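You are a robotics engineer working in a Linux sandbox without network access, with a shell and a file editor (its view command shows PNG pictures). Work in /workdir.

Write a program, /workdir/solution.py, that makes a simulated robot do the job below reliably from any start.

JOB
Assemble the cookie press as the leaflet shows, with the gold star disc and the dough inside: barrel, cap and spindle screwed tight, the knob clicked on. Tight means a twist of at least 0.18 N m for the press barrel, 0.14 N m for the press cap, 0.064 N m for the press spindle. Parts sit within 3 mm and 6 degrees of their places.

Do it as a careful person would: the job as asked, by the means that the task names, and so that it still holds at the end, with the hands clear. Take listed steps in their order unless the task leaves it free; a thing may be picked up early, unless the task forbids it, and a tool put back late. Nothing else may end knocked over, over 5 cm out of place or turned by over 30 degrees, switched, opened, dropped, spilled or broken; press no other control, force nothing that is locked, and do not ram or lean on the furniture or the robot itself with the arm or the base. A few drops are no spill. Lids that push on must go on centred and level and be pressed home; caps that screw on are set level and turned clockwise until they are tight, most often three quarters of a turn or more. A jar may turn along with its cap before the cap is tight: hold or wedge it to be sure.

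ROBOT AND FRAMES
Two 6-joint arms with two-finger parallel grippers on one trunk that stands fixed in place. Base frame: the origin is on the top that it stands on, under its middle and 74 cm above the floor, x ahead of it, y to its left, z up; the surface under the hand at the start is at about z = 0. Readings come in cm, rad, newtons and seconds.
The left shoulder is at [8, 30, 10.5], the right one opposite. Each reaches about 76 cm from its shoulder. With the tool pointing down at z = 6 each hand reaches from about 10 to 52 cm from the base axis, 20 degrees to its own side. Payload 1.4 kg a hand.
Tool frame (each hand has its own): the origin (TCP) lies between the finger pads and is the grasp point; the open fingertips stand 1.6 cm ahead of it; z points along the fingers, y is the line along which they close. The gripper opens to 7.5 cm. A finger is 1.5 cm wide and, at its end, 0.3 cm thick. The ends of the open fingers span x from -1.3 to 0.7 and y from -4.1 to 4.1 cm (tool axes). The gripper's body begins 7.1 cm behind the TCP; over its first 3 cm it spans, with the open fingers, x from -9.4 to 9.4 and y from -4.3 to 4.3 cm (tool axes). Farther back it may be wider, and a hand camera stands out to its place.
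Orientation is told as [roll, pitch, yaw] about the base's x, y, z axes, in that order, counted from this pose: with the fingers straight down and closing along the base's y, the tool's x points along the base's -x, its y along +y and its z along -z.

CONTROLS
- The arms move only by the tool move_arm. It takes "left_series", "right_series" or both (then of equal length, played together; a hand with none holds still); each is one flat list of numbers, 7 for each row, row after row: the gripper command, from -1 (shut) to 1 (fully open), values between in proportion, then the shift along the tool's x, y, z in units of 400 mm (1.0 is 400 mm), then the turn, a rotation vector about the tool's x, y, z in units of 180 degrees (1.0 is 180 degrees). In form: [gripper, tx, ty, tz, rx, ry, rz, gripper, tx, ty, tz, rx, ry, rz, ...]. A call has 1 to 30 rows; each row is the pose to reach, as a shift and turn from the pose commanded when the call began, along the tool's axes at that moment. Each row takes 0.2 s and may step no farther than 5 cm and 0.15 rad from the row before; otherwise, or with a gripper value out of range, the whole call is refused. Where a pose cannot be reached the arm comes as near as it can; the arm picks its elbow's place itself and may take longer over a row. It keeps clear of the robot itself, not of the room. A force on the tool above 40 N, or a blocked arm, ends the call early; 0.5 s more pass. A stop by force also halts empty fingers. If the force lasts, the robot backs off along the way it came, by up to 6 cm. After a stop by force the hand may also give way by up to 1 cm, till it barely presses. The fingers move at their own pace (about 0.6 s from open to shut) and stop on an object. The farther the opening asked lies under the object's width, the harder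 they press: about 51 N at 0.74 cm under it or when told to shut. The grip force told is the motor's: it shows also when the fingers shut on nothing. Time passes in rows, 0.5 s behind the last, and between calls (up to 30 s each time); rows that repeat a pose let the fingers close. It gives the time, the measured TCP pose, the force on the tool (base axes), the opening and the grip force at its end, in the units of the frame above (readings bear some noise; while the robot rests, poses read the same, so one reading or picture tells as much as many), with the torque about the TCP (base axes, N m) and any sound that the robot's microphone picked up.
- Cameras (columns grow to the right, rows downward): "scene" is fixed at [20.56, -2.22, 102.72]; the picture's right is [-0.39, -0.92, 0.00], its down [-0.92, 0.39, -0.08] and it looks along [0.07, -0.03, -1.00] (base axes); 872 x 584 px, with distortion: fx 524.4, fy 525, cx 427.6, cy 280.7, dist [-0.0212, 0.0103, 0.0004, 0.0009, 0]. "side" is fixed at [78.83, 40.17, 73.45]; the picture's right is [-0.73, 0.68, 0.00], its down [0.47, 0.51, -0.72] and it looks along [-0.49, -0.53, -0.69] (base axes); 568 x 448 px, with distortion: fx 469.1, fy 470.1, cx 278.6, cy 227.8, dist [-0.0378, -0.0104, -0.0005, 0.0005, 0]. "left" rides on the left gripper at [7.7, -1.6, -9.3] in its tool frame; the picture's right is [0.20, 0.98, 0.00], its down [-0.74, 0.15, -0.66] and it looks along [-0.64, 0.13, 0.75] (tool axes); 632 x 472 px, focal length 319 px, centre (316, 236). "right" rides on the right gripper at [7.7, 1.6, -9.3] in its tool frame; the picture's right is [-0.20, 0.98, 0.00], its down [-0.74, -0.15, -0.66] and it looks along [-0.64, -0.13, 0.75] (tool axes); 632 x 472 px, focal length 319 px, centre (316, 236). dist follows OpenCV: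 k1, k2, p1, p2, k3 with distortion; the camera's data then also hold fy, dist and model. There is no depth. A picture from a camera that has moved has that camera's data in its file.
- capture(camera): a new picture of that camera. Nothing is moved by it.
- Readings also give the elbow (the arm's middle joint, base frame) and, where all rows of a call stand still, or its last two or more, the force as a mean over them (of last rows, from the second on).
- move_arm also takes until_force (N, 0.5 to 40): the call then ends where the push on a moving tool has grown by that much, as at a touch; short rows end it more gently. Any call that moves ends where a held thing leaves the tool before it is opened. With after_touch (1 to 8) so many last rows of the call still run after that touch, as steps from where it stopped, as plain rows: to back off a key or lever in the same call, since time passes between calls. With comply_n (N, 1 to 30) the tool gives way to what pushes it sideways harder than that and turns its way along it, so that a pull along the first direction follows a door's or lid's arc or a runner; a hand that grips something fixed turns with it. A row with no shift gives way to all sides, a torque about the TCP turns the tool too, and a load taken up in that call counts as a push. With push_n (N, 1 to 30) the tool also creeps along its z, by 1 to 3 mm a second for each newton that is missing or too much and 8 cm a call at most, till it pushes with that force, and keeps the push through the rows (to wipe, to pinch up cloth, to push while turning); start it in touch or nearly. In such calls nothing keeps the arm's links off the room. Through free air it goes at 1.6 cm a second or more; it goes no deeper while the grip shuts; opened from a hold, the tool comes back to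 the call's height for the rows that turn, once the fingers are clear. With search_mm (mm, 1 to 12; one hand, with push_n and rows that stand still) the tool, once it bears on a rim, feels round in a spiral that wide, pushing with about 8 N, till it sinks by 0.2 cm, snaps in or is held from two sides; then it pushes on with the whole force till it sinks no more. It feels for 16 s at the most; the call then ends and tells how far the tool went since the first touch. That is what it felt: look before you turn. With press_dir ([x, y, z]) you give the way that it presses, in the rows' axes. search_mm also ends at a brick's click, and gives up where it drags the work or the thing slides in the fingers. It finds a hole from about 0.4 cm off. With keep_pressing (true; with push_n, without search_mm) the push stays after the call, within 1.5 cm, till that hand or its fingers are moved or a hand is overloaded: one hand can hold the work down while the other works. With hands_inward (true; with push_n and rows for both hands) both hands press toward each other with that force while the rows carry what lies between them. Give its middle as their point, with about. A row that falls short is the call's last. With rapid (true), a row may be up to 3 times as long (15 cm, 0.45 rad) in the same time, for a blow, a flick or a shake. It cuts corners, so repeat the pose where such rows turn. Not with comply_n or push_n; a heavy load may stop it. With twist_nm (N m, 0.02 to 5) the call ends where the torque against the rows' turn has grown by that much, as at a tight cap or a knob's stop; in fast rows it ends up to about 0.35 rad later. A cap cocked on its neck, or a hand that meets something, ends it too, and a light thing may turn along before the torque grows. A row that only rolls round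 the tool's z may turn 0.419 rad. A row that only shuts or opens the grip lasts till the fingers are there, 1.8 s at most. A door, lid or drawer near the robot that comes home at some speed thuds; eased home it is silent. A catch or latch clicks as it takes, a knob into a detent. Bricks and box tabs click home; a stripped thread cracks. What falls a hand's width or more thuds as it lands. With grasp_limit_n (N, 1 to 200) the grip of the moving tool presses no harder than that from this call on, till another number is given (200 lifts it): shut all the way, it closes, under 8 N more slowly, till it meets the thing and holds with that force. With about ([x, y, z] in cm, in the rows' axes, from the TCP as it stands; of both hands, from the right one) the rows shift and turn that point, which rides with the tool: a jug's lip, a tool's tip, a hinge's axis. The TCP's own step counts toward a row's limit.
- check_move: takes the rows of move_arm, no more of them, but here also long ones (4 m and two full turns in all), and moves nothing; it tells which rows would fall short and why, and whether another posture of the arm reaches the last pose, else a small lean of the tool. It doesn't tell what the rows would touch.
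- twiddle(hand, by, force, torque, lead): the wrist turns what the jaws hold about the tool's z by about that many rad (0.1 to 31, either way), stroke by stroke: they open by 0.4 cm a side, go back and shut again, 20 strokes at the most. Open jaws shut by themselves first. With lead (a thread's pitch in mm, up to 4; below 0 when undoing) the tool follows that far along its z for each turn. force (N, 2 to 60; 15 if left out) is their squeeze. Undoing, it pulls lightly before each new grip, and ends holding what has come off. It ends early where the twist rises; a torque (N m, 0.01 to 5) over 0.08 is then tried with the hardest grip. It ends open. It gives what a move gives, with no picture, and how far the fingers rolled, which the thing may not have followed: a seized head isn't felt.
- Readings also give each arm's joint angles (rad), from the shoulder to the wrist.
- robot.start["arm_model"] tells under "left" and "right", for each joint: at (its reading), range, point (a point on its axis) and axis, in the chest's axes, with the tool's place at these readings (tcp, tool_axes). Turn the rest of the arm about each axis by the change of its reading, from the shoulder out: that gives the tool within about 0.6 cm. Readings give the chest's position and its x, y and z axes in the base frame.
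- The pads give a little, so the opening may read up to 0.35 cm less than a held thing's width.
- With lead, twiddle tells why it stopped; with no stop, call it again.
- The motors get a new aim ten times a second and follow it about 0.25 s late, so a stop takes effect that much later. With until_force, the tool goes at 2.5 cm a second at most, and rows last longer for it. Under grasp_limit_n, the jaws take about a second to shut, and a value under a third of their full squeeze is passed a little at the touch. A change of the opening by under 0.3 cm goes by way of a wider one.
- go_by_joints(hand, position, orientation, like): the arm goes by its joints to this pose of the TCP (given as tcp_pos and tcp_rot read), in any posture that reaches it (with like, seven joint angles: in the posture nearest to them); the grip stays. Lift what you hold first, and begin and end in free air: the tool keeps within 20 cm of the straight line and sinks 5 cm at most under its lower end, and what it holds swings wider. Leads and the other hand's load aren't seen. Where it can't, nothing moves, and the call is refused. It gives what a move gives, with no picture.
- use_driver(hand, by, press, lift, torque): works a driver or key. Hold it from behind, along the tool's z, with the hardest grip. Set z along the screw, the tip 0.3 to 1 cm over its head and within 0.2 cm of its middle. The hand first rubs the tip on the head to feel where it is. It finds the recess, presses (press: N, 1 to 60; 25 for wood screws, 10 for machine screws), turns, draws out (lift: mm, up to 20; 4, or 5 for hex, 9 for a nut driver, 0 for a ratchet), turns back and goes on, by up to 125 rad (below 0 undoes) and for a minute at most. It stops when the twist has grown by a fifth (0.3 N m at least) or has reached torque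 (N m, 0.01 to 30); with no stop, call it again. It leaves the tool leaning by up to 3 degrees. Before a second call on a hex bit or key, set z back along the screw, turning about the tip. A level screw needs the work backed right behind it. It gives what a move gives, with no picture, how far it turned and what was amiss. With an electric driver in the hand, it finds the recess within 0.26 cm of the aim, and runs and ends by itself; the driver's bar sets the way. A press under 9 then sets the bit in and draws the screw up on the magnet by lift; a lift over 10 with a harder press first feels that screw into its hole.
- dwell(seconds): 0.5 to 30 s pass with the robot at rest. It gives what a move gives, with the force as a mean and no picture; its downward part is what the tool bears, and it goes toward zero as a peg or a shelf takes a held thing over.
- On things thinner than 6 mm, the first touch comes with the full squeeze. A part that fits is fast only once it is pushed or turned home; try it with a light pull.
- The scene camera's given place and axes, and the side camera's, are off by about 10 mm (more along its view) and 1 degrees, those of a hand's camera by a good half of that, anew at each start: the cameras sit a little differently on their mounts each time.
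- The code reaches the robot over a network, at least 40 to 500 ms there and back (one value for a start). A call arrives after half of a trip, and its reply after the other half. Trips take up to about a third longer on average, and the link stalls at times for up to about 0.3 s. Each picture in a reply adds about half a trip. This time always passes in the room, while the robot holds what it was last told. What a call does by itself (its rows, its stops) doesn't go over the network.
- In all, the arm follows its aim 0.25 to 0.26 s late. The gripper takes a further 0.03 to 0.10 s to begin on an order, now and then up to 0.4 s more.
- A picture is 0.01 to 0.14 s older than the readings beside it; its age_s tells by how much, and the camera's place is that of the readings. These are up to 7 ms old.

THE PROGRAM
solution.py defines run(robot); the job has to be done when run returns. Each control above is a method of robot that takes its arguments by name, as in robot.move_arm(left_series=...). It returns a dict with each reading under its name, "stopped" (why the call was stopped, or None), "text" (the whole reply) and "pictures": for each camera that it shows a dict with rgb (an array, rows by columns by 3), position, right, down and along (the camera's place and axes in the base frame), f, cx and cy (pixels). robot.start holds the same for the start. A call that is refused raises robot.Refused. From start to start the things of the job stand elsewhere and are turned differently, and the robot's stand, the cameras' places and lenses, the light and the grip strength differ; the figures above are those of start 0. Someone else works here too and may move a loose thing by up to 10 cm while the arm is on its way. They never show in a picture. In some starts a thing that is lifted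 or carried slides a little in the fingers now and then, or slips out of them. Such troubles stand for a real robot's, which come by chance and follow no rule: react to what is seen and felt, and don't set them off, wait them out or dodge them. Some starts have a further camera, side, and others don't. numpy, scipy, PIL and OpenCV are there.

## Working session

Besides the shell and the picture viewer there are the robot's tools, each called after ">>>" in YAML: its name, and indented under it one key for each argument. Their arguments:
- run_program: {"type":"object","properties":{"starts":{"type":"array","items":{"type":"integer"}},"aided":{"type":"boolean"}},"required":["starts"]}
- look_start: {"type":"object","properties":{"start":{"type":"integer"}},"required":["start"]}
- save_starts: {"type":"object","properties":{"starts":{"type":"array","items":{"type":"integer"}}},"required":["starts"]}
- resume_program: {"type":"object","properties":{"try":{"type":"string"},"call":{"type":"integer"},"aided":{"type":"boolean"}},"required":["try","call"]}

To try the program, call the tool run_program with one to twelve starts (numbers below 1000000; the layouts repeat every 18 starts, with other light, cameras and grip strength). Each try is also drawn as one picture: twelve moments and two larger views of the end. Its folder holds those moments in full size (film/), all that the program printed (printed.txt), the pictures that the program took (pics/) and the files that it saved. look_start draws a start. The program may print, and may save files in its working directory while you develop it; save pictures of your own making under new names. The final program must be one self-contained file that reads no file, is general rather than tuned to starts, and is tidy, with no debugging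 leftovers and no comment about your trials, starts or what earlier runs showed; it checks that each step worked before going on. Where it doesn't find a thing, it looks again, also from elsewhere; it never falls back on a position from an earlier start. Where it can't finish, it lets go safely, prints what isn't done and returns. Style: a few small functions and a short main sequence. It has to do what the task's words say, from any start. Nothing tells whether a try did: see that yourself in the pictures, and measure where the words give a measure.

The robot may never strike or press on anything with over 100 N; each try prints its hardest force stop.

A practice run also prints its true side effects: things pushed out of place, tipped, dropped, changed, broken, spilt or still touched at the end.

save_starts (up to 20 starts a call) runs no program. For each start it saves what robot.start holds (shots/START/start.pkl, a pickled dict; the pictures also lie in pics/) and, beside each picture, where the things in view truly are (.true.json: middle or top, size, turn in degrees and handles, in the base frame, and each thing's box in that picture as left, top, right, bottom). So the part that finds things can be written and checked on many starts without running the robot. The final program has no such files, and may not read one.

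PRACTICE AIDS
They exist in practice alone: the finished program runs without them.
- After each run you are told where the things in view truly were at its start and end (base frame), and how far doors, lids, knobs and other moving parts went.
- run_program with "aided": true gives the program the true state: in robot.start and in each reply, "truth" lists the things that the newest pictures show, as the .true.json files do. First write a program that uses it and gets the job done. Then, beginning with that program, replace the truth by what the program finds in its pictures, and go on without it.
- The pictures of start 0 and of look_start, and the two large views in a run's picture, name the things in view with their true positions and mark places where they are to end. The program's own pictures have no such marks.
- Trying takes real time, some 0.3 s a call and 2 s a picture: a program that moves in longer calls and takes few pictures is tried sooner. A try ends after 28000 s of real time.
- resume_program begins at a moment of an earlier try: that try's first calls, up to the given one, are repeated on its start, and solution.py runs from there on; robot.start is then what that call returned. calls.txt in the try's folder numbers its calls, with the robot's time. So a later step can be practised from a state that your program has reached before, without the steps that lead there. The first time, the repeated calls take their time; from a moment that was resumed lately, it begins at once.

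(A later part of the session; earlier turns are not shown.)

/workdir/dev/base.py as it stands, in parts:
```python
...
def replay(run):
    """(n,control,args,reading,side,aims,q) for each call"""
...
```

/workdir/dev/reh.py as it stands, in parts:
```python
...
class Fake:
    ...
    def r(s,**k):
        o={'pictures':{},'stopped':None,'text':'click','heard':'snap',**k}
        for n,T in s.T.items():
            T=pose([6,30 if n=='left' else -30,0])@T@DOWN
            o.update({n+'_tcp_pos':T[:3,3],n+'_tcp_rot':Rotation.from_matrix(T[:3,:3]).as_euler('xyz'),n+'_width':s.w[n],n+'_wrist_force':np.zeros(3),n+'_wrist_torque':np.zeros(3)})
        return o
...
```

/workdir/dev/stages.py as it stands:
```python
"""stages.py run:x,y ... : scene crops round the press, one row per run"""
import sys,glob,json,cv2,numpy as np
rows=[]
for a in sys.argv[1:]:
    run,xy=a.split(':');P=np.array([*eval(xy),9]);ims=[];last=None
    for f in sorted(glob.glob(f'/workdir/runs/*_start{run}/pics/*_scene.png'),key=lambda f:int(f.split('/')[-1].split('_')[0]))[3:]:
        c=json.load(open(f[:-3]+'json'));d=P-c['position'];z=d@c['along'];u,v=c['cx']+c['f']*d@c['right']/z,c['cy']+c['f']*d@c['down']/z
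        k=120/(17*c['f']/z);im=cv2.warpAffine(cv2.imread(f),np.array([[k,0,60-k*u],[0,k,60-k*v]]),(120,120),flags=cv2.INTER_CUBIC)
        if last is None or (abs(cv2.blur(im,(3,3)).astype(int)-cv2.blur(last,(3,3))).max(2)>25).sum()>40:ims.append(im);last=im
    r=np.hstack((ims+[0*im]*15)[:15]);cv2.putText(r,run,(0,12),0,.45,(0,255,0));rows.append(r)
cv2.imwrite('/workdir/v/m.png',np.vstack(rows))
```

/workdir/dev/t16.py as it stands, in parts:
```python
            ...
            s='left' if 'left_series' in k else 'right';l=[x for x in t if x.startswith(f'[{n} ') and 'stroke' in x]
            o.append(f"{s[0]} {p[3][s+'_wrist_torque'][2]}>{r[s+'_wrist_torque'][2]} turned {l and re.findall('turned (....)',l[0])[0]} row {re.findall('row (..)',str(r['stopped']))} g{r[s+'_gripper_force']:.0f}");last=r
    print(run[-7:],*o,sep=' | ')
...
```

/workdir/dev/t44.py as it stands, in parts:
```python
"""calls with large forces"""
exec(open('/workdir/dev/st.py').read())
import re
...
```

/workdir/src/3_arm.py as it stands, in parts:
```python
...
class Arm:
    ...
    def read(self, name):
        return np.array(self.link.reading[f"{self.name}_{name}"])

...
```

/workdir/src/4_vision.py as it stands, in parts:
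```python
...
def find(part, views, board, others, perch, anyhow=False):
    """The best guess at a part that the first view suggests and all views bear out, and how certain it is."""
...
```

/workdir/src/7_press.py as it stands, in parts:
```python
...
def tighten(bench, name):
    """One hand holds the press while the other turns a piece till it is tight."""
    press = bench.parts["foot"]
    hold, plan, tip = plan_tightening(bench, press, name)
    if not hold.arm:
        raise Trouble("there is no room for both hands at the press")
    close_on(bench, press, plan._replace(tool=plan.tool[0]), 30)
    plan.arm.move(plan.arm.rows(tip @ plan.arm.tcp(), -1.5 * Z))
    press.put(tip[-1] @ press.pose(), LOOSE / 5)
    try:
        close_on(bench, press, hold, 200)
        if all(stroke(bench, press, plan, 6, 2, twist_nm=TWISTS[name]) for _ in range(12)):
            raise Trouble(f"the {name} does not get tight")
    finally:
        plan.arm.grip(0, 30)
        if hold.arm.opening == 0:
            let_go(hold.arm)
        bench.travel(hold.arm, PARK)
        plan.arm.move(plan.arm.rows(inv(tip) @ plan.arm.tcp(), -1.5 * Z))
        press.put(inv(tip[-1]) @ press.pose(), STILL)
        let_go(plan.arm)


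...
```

View /workdir/v/m.png

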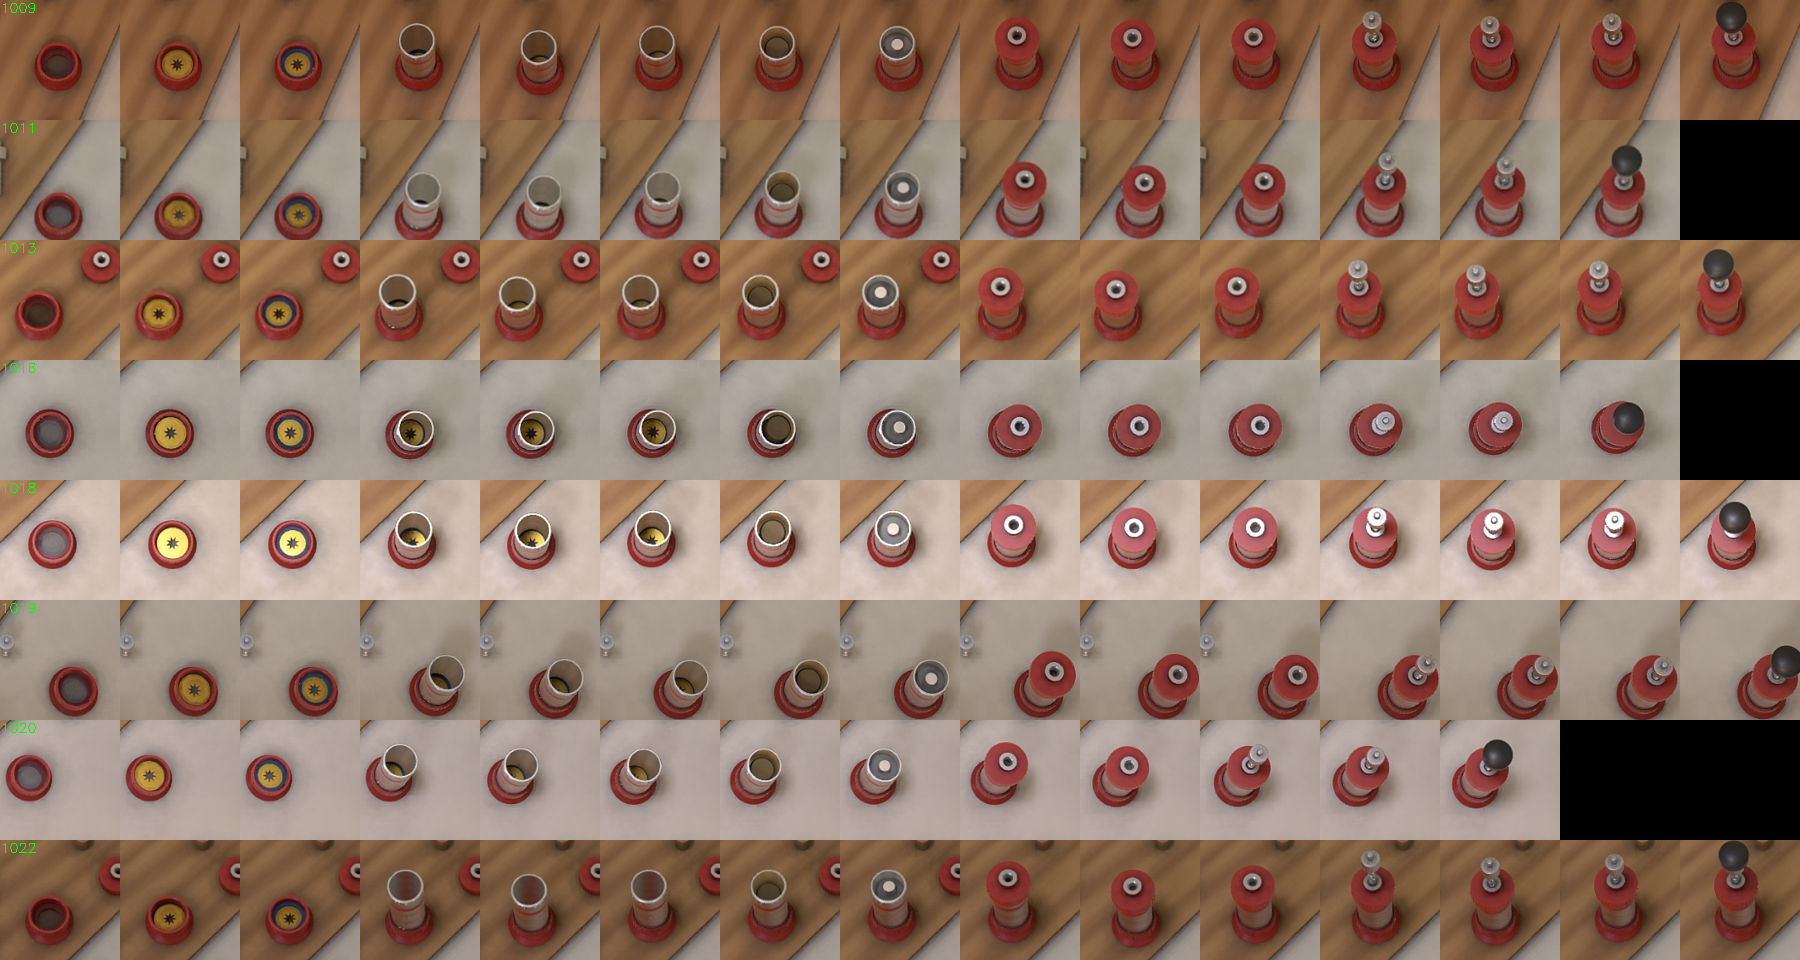

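```bash
cd /workdir; cat > dev/t45.py <<'E'
exec(open('/workdir/dev/st.py').read())
import re
for name,base in ('barrel','foot'),('cap','foot'),('spindle','foot'):
  print(name)
  for f in sorted(glob.glob(f'/workdir/runs/{sys.argv[1]}/notes.txt')):
    t=open(f).read();i=t.rfind(f'SAVED {name}_down')
    if i<0:continue
    def rel(l):
        d={n:int(y) for n,y in re.findall(r'(\w+) \[[^\]]*\] t\d+ y(-?\d+)',l)};return d[name]-d[base] if name in d and base in d else None
    before=[r for l in re.findall('TRUE.*',t[:i]) if (r:=rel(l)) is not None];after=[r for l in re.findall('TRUE.*',t[i:]) if (r:=rel(l)) is not None]
    j=t.find('SAVED',i+5);w=lambda a:(a+180)%360-180
    print(' ',f[-21:-10],'last run-down',[w(b-a) for a,b in zip(before[-4:],before[-3:])],'tighten',[w(a-before[-1]) for a in after[:1]+after[-1:]],re.findall(r'stroke \S+ F (\[.*?\]).*turned (\S+)',t[i:j]))
E
python3 dev/t45.py '04[34]*'
```

```text
barrel
  043_start48 last run-down [137, -160, 0] tighten [-24, -25] [('[-0.5 -0.2  1.4]', '0.44')]
  043_start50 last run-down [123, -123, 0] tighten [-41, -37] [('[-0.4 -0.3  1. ]', '0.73')]
  043_start51 last run-down [-137, -110, 0] tighten [-23, -23] [('[0.3 1.  0.3]', '0.41')]
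  043_start52 last run-down [136, -162, 0] tighten [-31, -32] [('[-0.5 -0.6  0.7]', '0.54')]
  043_start57 last run-down [122, -122, 0] tighten [-23, -23] [('[-0.7 -0.1  0. ]', '0.49')]
  043_start62 last run-down [129, -129, 0] tighten [-21, -22] [('[0.1 0.7 1. ]', '0.55')]
  043_start65 last run-down [-138, -108, 0] tighten [-17, -15] [('[-0.5  0.7  0.1]', '0.24')]
  043_start67 last run-down [-174, -10, 0] tighten [-13, -12] [('[ 0.1 -1.4  0.1]', '0.22')]
  044_start54 last run-down [140, -154, 0] tighten [-48, -52] [('[-0.1  0.1 -0.2]', '0.89')]
  044_start56 last run-down [-146, -39, 0] tighten [-26, -25] [('[0.5 1.  0. ]', '0.54')]
  044_start58 last run-down [123, -124, 0] tighten [-27, -26] [('[-0.9  0.   0.9]', '0.45')]
  044_start60 last run-down [130, -128, 0] tighten [-27, -25] [('[-0.3 -0.5  1.6]', '0.52')]
  044_start61 last run-down [135, -167, 0] tighten [-22, -23] [('[-1.   0.3 -0.6]', '0.48')]
  044_start63 last run-down [141, -162, 0] tighten [-29, -30] [('[0.  0.5 0.5]', '0.51')]
  044_start69 last run-down [-134, -107, 0] tighten [-27, -28] [('[ 0.7 -0.1  1.1]', '0.54')]
  044_start85 last run-down [-179, -9, 0] tighten [-34, -36] [('[-0.4  0.8  0.1]', '0.63')]
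cap
  043_start48 last run-down [131, -150, 0] tighten [-17, -18] [('[-0.3 -0.6 -0.2]', '0.31')]
  043_start50 last run-down [171, -83, 0] tighten [-23, -21] [('[ 0.1 -0.4  0.4]', '0.38')]
  043_start52 last run-down [172, -123, 0] tighten [-17, -17] [('[-0.6 -0.6 -0.3]', '0.30')]
  043_start57 last run-down [123, -116, 0] tighten [-17, -15] [('[-0.2  0.7  0.3]', '0.26')]
  043_start62 last run-down [122, -114, 0] tighten [-12, -12] [('[-0.3  0.6 -0.7]', '0.23')]
  043_start65 last run-down [-69, -35, 0] tighten [-23, -23] [('[-0.3 -0.2  0. ]', '0.41')]
  044_start54 last run-down [-154, -122, 0] tighten [-30, -27] [('[ 0.3  1.8 -0.9]', '0.49')]
  044_start56 last run-down [-149, -19, 0] tighten [-16, -17] [('[ 0.4 -0.2  1.1]', '0.29')]
  044_start58 last run-down [124, -119, 0] tighten [-14, -14] [('[ 0.1 -0.3  0.7]', '0.24')]
  044_start60 last run-down [173, -126, 0] tighten [-14, -14] [('[ 0.3 -0.3  0.9]', '0.25')]
  044_start61 last run-down [-149, -28, 0] tighten [-11, -12] [('[-1.3 -0.8  0.2]', '0.22')]
  044_start63 last run-down [134, -156, 0] tighten [-24, -20] [('[-0.2 -0.3 -0.4]', '0.36')]
  044_start69 last run-down [-115, -3, 0] tighten [-14, -15] [('[-0.9 -0.5  0.1]', '0.27')]
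  044_start85 last run-down [-149, -28, 0] tighten [-15, -15] [('[ 0.6 -1.2  0.1]', '0.26')]
spindle
  043_start48 last run-down [-87, -3, 0] tighten [-1, -1] [('[ 1.1 -0.9  0.3]', '0.00')]
  043_start50 last run-down [-116, -7, 0] tighten [1, 0] [('[-1.5 -0.3 -0.4]', '0.01')]
  043_start52 last run-down [-89, -5, 0] tighten [-4, -4] [('[0.5 0.  0.4]', '0.07')]
  043_start57 last run-down [-49, -49, 0] tighten [-11, -11] [('[ 0.  -0.4  0.3]', '0.20')]
  043_start62 last run-down [-79, -8, 0] tighten [-4, -4] [('[-0.2 -0.1  0.6]', '0.09')]
  043_start65 last run-down [-70, -48, 0] tighten [-5, -5] [('[-1.   0.  -0.3]', '0.10')]
  044_start54 last run-down [-79, -7, 0] tighten [-7, -7] [('[ 0.5 -0.4  1.1]', '0.11')]
  044_start56 last run-down [-109, -16, 0] tighten [-4, -4] [('[-1.2 -0.6  0.1]', '0.09')]
  044_start58 last run-down [-70, -48, 0] tighten [-9, -10] [('[ 0.1 -0.7  1.8]', '0.16')]
  044_start60 last run-down [-70, -48, 0] tighten [-9, -8] [('[-2.2 -1.5  0.3]', '0.15')]
  044_start61 last run-down [-78, -7, 0] tighten [-8, -9] [('[ 0.7  0.9 -0.3]', '0.16')]
  044_start63 last run-down [-79, -7, 0] tighten [-9, -8] [('[-0.3 -0.7  0.4]', '0.14')]
  044_start69 last run-down [-80, -8, 0] tighten [-13, -11] [('[ 0.  -0.4  0.1]', '0.21')]
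  044_start85 last run-down [-109, -12, 0] tighten [-8, -7] [('[-2.2  0.   0. ]', '0.13')]
```

```bash
cd /workdir; cat > dev/t46.py <<'E'
exec(open('/workdir/dev/st.py').read())
import re
for name,base in ('barrel','foot'),('cap','foot'),('spindle','foot'):
  o=[]
  for f in sorted(glob.glob(f'/workdir/runs/{sys.argv[1]}/notes.txt')):
    t=open(f).read();i=t.rfind(f'SAVED {name}_down');k=t.find(f'SAVED {name}_on')
    if i<0 or k<0:continue
    def rel(l):
        d={n:int(y) for n,y in re.findall(r'(\w+) \[[^\]]*\] t\d+ y(-?\d+)',l)};return d[name]-d[base] if name in d and base in d else None
    R=lambda t:[r for l in re.findall('TRUE.*',t) if (r:=rel(l)) is not None]
    w=lambda a:(a+180)%360-180
    o.append(f"{f[-12:-10]}:{w(R(t[:k])[-1]-R(t[:i])[-1])}>{w(R(t[:k])[-1]-R(t)[-1])}")
  print(name,*o)
E
python3 dev/t46.py '04[0-4]*'; cat > /tmp/t.py <<'E'
exec(open('/workdir/dev/st.py').read())
for run in '043_start48','043_start50','044_start69':
  L=replay(run);i=[i for i,x in enumerate(L) if 'twist_nm' in x[2]][-1]
  for n,c,k,r,side,rows,q in L[i-2:i+2]:print(run,n,c,side,len(rows),'q',q.round(3).tolist(),r[side+'_width'],r[side+'_wrist_torque'],r[side+'_gripper_force'],r['clock'],(r['stopped'] or '')[:20])
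print(L[i][3]['text'][:900])
E
python3 /tmp/t.py
```

```text
barrel 19:-126>-46 27:-126>12 29:-129>11 30:-133>10 31:-140>10 32:-133>13 33:-137>9 34:-138>11 36:-18>12 37:-1>10 39:-16>10 43:-9>12 44:-9>12 49:-30>12 71:-6>10 38:-10>11 40:-8>11 42:-10>11 45:-16>12 46:-11>11 55:-7>10 59:-8>13 48:-13>12 50:-24>13 51:-12>11 52:-21>11 57:-12>11 62:-10>12 65:-4>11 67:-2>10 54:-41>11 56:-14>11 58:-15>11 60:-15>10 61:-11>12 63:-19>11 69:-17>11 85:-25>11
cap 19:-119>-39 27:-131>0 29:-121>0 30:-119>1 31:-127>1 32:-137>2 33:-120>0 34:-119>1 36:-30>1 37:-15>1 39:-13>0 43:-13>0 44:-14>0 49:-17>0 71:-16>1 38:-14>0 40:-15>0 42:-13>-1 45:-16>1 46:-12>0 55:-17>0 59:-16>-1 48:-17>1 50:-21>0 52:-16>1 57:-14>1 62:-13>-1 65:-21>2 54:-26>1 56:-17>0 58:-13>1 60:-14>0 61:-12>0 63:-19>1 69:-15>0 85:-14>1
spindle 27:-116>-1 29:-121>0 30:-119>-2 31:-117>3 32:-106>0 33:-123>0 34:-118>0 36:0>1 39:-1>-1 43:-9>-3 44:-8>-1 49:-5>-1 71:-7>0 38:-5>1 40:-8>0 42:-5>-1 45:0>1 46:-11>-1 55:-2>0 59:-9>0 48:-1>0 50:0>0 52:-4>0 57:-11>0 62:-3>1 65:-5>0 54:-7>0 56:-5>-1 58:-9>1 60:-9>-1 61:-9>0 63:-8>0 69:-11>0 85:-6>1
043_start48 982 move_arm right 1 q [0.7, -0.292, -0.04, -0.032, 0.475, 0.872] 2.19 [0.01, 0.05, 0.06] 57.1 1824.1 
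043_start48 983 move_arm right 4 q [0.701, -0.29, -0.041, -0.03, 0.475, 0.872] 2.19 [0.03, 0.06, 0.02] 56.6 1825.5 
043_start48 984 move_arm right 15 q [0.703, -0.291, -0.041, -0.031, 0.474, 0.867] 2.19 [0.01, 0.0, -0.07] 57.2 1826.8 stopped in row 4 (ri
043_start48 985 move_arm right 2 q [0.703, -0.29, -0.041, -0.031, 0.474, 0.865] 2.19 [0.0, -0.01, 0.02] 57.0 1827.8 
043_start50 983 move_arm right 1 q [0.32, -0.029, -0.288, -0.148, 0.581, 0.536] 2.17 [-0.01, 0.0, -0.01] 54.2 2101.0 
043_start50 984 move_arm right 4 q [0.319, -0.038, -0.277, -0.155, 0.581, 0.534] 2.17 [-0.01, 0.05, -0.05] 53.7 2102.6 
043_start50 985 move_arm right 15 q [0.322, -0.038, -0.278, -0.157, 0.576, 0.525] 2.17 [-0.03, 0.04, -0.04] 53.7 2104.1 stopped in row 4 (ri
043_start50 986 move_arm right 2 q [0.322, -0.038, -0.28, -0.155, 0.577, 0.524] 2.17 [0.01, 0.06, 0.02] 54.1 2105.3 
044_start69 1002 move_arm left 1 q [-0.917, -0.434, 0.129, -0.33, -0.097, 0.316] 2.18 [-0.05, 0.02, -0.02] 53.1 1791.4 
044_start69 1003 move_arm left 4 q [-0.921, -0.433, 0.128, -0.329, -0.095, 0.315] 2.18 [-0.01, 0.01, -0.03] 53.5 1792.8 
044_start69 1004 move_arm left 15 q [-0.868, -0.438, 0.141, -0.345, -0.229, 0.093] 2.18 [-0.01, -0.07, -0.06] 53.3 1797.6 stopped in row 12 (l
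044_start69 1005 move_arm left 2 q [-0.864, -0.434, 0.138, -0.344, -0.232, 0.091] 2.19 [-0.02, -0.15, 0.03] 53.1 1798.6 
clock: 1797.6
left_tcp_pos: [19.3, 7.85, 20.35]
left_tcp_rot: [-0.295, -0.618, -0.756]
left_wrist_force: [0.0, -0.4, 0.1]
left_wrist_torque: [-0.01, -0.07, -0.06]
left_width: 2.18
left_gripper_force: 53.3
left_joint angles: [0.867, -0.438, 0.0, 1.953, 0.984, 1.34, 0.093]
left_elbow: [0.05, 36.96, 34.15]
right_tcp_pos: [17.87, 2.35, 3.53]
right_tcp_rot: [0.174, -0.955, 1.407]
right_wrist_force: [0.6, 0.2, 0.2]
right_wrist_torque: [-0.12, 0.1, 0.09]
right_width: 5.91
right_gripper_force: 52.4
right_joint angles: [1.023, -0.105, 0.0, 2.576, -0.202, 1.089, -0.246]
right_elbow: [5.39, -30.71, 36.77]
left joints allow a turn about the tool's z of: [2.269, -2.094]
chest position: [-0.02, -0.01, 10.51]
chest axes: [[1.0, 0.0, 0.0], [0.0, 1.0, 0.0], [0.0, 0.0, 1.0]]
stopped in row 12 (left hand): the torque grew by the amount asked; the commanded pose is now the measured one
```

>>> run_program:
  starts: [1024,1025,1026,1028,1030,1032,1033,1035]

```text
start 1024: the program ran to its end; ended at 1837 s after 914 calls; force stops 0; side effects: none; picture: runs/046_start1024/film.png
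truly, at the start (base frame, cm): press foot ring middle [48.7, 26.6, 2.9], turned -63.0 degrees; star disc middle [35.5, 13.2, 2.8], turned -90.0 degrees; sealing ring middle [43.5, 11.7, 2.8], turned -90.0 degrees; dough roll middle [51.6, 15.4, 5.2], turned -124.0 degrees; press piston middle [46.4, -37.7, 2.8], turned -29.0 degrees; press barrel middle [48.6, 0.5, 6.7], turned -99.0 degrees; press cap middle [35.3, -36.2, 2.7], turned -128.0 degrees; press spindle middle [44.2, -9.1, 2.1], turned 122.0 degrees; press knob middle [32.7, -10.6, 2.6], turned -53.0 degrees; slit disc middle [35.5, 21.2, 2.8], turned -90.0 degrees; cookie press board middle [48.0, -1.8, 2.1], turned -90.0 degrees; leaflet middle [76.0, -5.8, 13.3], turned -91.0 degrees
truly, at the end (base frame, cm): press foot ring middle [21.0, -0.4, 1.7], turned -163.0 degrees; press barrel middle [21.0, -0.4, 7.5], turned -77.0 degrees; press cap middle [21.0, -0.4, 13.3], turned -79.0 degrees; press spindle middle [21.0, -0.4, 17.3], turned 161.0 degrees; press knob middle [21.0, -0.4, 21.9], turned -65.0 degrees; slit disc middle [35.5, 21.2, 2.8], turned -90.0 degrees
The cookie press is assembled.

start 1025: the program ran to its end; ended at 1973 s after 986 calls; force stops 0; side effects: none; picture: runs/046_start1025/film.png
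truly, at the start (base frame, cm): press foot ring middle [38.5, -11.2, 2.9], turned 90.0 degrees; star disc middle [30.5, 13.2, 2.8], turned -90.0 degrees; sealing ring middle [38.5, 11.7, 2.8], turned -90.0 degrees; dough roll middle [20.6, 4.8, 1.8], turned -89.0 degrees; press piston middle [30.2, -13.7, 2.8], turned -78.0 degrees; press barrel middle [47.1, 7.1, 6.7], turned -148.0 degrees; press cap middle [33.4, -37.0, 2.7], turned 68.0 degrees; press spindle middle [22.0, -4.4, 4.3], turned -37.0 degrees; press knob middle [42.6, -19.5, 2.6], turned -93.0 degrees; slit disc middle [30.5, 21.2, 2.8], turned -90.0 degrees; cookie press board middle [43.0, -1.8, 2.1], turned -90.0 degrees; leaflet middle [71.0, -2.8, 13.3], turned -90.0 degrees
truly, at the end (base frame, cm): press foot ring middle [34.4, 0.4, 2.9], turned 155.0 degrees; press barrel middle [34.4, 0.4, 8.7], turned -177.0 degrees; press cap middle [34.4, 0.4, 14.5], turned 153.0 degrees; press spindle middle [34.4, 0.4, 18.5], turned -108.0 degrees; press knob middle [34.4, 0.4, 23.1], turned -73.0 degrees; slit disc middle [30.5, 21.2, 2.8], turned -90.0 degrees; cookie press board middle [43.0, -1.8, 2.1], turned -90.0 degrees
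At the foot: the foot is not where I saw it.
The cookie press is assembled.

start 1026: the program ran to its end; ended at 1912 s after 956 calls; force stops 0; side effects: none; picture: runs/046_start1026/film.png
truly, at the start (base frame, cm): press foot ring middle [22.1, -13.2, 1.7], turned -160.0 degrees; star disc middle [30.5, 13.2, 2.8], turned -90.0 degrees; sealing ring middle [38.5, 11.7, 2.8], turned -90.0 degrees; dough roll middle [36.0, -18.3, 5.2], turned 89.0 degrees; press piston middle [47.1, -3.3, 2.8], turned -122.0 degrees; press barrel middle [46.6, 6.0, 6.7], turned -138.0 degrees; press cap middle [47.3, -13.4, 2.7], turned -4.0 degrees; press spindle middle [46.3, -25.1, 2.1], turned -44.0 degrees; press knob middle [32.6, -3.3, 2.6], turned 131.0 degrees; slit disc middle [30.5, 21.2, 2.8], turned -90.0 degrees; cookie press board middle [43.0, -1.8, 2.1], turned -90.0 degrees; leaflet middle [71.0, -4.3, 13.3], turned -91.0 degrees
truly, at the end (base frame, cm): press foot ring middle [18.0, -3.3, 1.7], turned 161.0 degrees; press barrel middle [18.0, -3.3, 7.5], turned 140.0 degrees; press cap middle [18.0, -3.3, 13.3], turned -7.0 degrees; press spindle middle [18.0, -3.3, 17.3], turned -166.0 degrees; press knob middle [18.0, -3.3, 21.9], turned 148.0 degrees; slit disc middle [30.5, 21.2, 2.8], turned -90.0 degrees; cookie press board middle [43.0, -1.8, 2.1], turned -90.0 degrees
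The cookie press is assembled.

start 1028: the program ran to its end; ended at 2257 s after 1014 calls; force stops 0; side effects: none; picture: runs/046_start1028/film.png
truly, at the start (base frame, cm): press foot ring middle [28.2, -10.0, 2.9], turned 148.0 degrees; star disc middle [30.5, 13.2, 2.8], turned -90.0 degrees; sealing ring middle [38.5, 11.7, 2.8], turned -90.0 degrees; dough roll middle [45.8, 0.0, 5.2], turned 69.0 degrees; press piston middle [38.3, -13.8, 2.8], turned 152.0 degrees; press barrel middle [45.0, 22.2, 6.7], turned 160.0 degrees; press cap middle [23.8, -35.4, 1.5], turned 35.0 degrees; press spindle middle [31.3, -24.6, 2.1], turned -20.0 degrees; press knob middle [20.8, -0.7, 1.4], turned 105.0 degrees; slit disc middle [30.5, 21.2, 2.8], turned -90.0 degrees; cookie press board middle [43.0, -1.8, 2.1], turned -90.0 degrees; leaflet middle [71.0, -2.8, 13.3], turned -90.0 degrees
truly, at the end (base frame, cm): press foot ring middle [32.6, -3.8, 2.9], turned 120.0 degrees; press barrel middle [32.6, -3.8, 8.7], turned 46.0 degrees; press cap middle [32.6, -3.8, 14.5], turned -178.0 degrees; press spindle middle [32.6, -3.8, 18.5], turned 149.0 degrees; press knob middle [32.6, -3.8, 23.1], turned 111.0 degrees; slit disc middle [30.5, 21.2, 2.8], turned -90.0 degrees; cookie press board middle [43.0, -1.8, 2.1], turned -90.0 degrees
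At the dough: the dough does not sit right.
The cookie press is assembled.

start 1030: the program ran to its end; ended at 1903 s after 922 calls; force stops 0; side effects: none; picture: runs/046_start1030/film.png
truly, at the start (base frame, cm): press foot ring middle [21.2, -11.4, 1.7], turned 34.0 degrees; star disc middle [30.5, 13.2, 2.8], turned -90.0 degrees; sealing ring middle [38.5, 11.7, 2.8], turned -90.0 degrees; dough roll middle [23.9, 4.4, 4.0], turned -156.0 degrees; press piston middle [32.7, -32.7, 2.8], turned 55.0 degrees; press barrel middle [46.3, 19.4, 6.7], turned -158.0 degrees; press cap middle [49.4, -10.5, 2.7], turned -22.0 degrees; press spindle middle [36.9, -5.1, 2.1], turned -13.0 degrees; press knob middle [43.5, -36.5, 2.6], turned 83.0 degrees; slit disc middle [30.5, 21.2, 2.8], turned -90.0 degrees; cookie press board middle [43.0, -1.8, 2.1], turned -90.0 degrees; leaflet middle [70.9, -10.1, 13.3], turned -88.0 degrees
truly, at the end (base frame, cm): press foot ring middle [22.2, -10.6, 1.7], turned 1.0 degrees; press barrel middle [22.2, -10.6, 7.5], turned 118.0 degrees; press cap middle [22.2, -10.6, 13.3], turned -26.0 degrees; press spindle middle [22.2, -10.6, 17.3], turned -14.0 degrees; press knob middle [22.2, -10.6, 21.9], turned -137.0 degrees; slit disc middle [30.5, 21.2, 2.8], turned -90.0 degrees; cookie press board middle [43.0, -1.8, 2.1], turned -90.0 degrees
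At the barrel: as the foot lies, the hand has no room.
The cookie press is assembled.

start 1032: the program ran to its end; ended at 1989 s after 928 calls; force stops 0; side effects: none; picture: runs/046_start1032/film.png
truly, at the start (base frame, cm): press foot ring middle [21.9, -1.2, 1.7], turned 22.0 degrees; star disc middle [30.5, 13.2, 2.8], turned -90.0 degrees; sealing ring middle [38.5, 11.7, 2.8], turned -90.0 degrees; dough roll middle [43.1, -35.7, 5.2], turned -40.0 degrees; press piston middle [42.1, -13.6, 2.8], turned -138.0 degrees; press barrel middle [44.8, 2.8, 6.7], turned -98.0 degrees; press cap middle [27.2, -37.1, 2.3], turned -126.0 degrees; press spindle middle [44.0, 10.1, 2.1], turned -40.0 degrees; press knob middle [25.2, -13.0, 1.5], turned 9.0 degrees; slit disc middle [30.5, 21.2, 2.8], turned -90.0 degrees; cookie press board middle [43.0, -1.8, 2.1], turned -90.0 degrees; leaflet middle [71.0, -2.8, 13.3], turned -90.0 degrees
truly, at the end (base frame, cm): press foot ring middle [23.1, 3.0, 1.7], turned -17.0 degrees; press barrel middle [23.1, 3.0, 7.5], turned 179.0 degrees; press cap middle [23.1, 3.0, 13.3], turned 120.0 degrees; press spindle middle [23.1, 3.0, 17.3], turned -8.0 degrees; press knob middle [23.1, 3.0, 21.9], turned 89.0 degrees; slit disc middle [30.5, 21.2, 2.8], turned -90.0 degrees; cookie press board middle [43.0, -1.8, 2.1], turned -90.0 degrees
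The cookie press is assembled.

start 1033: the program ran to its end; ended at 1989 s after 956 calls; force stops 0; side effects: none; picture: runs/046_start1033/film.png
truly, at the start (base frame, cm): press foot ring middle [28.1, -8.2, 2.9], turned 84.0 degrees; star disc middle [30.5, 13.2, 2.8], turned -90.0 degrees; sealing ring middle [38.5, 11.7, 2.8], turned -90.0 degrees; dough roll middle [44.8, 6.8, 5.2], turned -23.0 degrees; press piston middle [34.0, 2.8, 2.8], turned -43.0 degrees; press barrel middle [45.9, 21.6, 6.7], turned 2.0 degrees; press cap middle [23.7, -30.8, 1.5], turned -123.0 degrees; press spindle middle [49.2, -19.2, 2.1], turned 164.0 degrees; press knob middle [42.0, -3.4, 2.6], turned -160.0 degrees; slit disc middle [30.5, 21.2, 2.8], turned -90.0 degrees; cookie press board middle [43.0, -1.8, 2.1], turned -90.0 degrees; leaflet middle [71.3, -4.9, 13.3], turned -91.0 degrees
truly, at the end (base frame, cm): press foot ring middle [20.2, -5.3, 1.7], turned 119.0 degrees; press barrel middle [20.2, -5.3, 7.5], turned -134.0 degrees; press cap middle [20.2, -5.3, 13.3], turned -24.0 degrees; press spindle middle [20.2, -5.3, 17.3], turned -167.0 degrees; press knob middle [20.2, -5.3, 21.9], turned 158.0 degrees; slit disc middle [30.5, 21.2, 2.8], turned -90.0 degrees
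At the knob: the knob is not where I saw it.
The cookie press is assembled.

start 1035: the program ran to its end; ended at 2001 s after 958 calls; force stops 0; side effects: none; picture: runs/046_start1035/film.png
truly, at the start (base frame, cm): press foot ring middle [33.5, -33.6, 2.9], turned -163.0 degrees; star disc middle [29.8, 13.7, 2.8], turned -90.0 degrees; sealing ring middle [37.8, 12.2, 2.8], turned -90.0 degrees; dough roll middle [44.4, 11.8, 5.2], turned -102.0 degrees; press piston middle [27.5, -12.3, 2.8], turned -126.0 degrees; press barrel middle [48.3, -2.9, 6.7], turned -46.0 degrees; press cap middle [45.2, -18.7, 2.7], turned -106.0 degrees; press spindle middle [22.9, -31.1, 4.3], turned 134.0 degrees; press knob middle [36.3, -14.2, 2.6], turned -22.0 degrees; slit disc middle [29.8, 21.7, 2.8], turned -90.0 degrees; cookie press board middle [42.2, -1.3, 2.1], turned -90.0 degrees; leaflet middle [70.1, -4.5, 13.3], turned -90.0 degrees
truly, at the end (base frame, cm): press foot ring middle [21.2, 0.8, 1.7], turned 99.0 degrees; press barrel middle [21.2, 0.8, 7.5], turned -59.0 degrees; press cap middle [21.2, 0.8, 13.3], turned -95.0 degrees; press spindle middle [21.2, 0.8, 17.3], turned 122.0 degrees; press knob middle [21.2, 0.8, 21.9], turned 35.0 degrees; slit disc middle [29.8, 21.7, 2.8], turned -90.0 degrees
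At the dough: the dough does not sit right.
The cookie press is assembled.
```

```bash
cd /workdir && cmp solution.py final_v1.py && echo same && python3 dev/stages.py 1024:21,-.4 1025:34.4,.4 1026:18,-3.3 1028:32.6,-3.8 1030:22.2,-10.6 1032:23.1,3 1033:20.2,-5.3 1035:21.2,.8; ls -la v/m.png; wc -l solution.py
```

```text
same
-rw-r--r-- 1 agent agent 2356423 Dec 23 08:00 v/m.png
1580 solution.py
```

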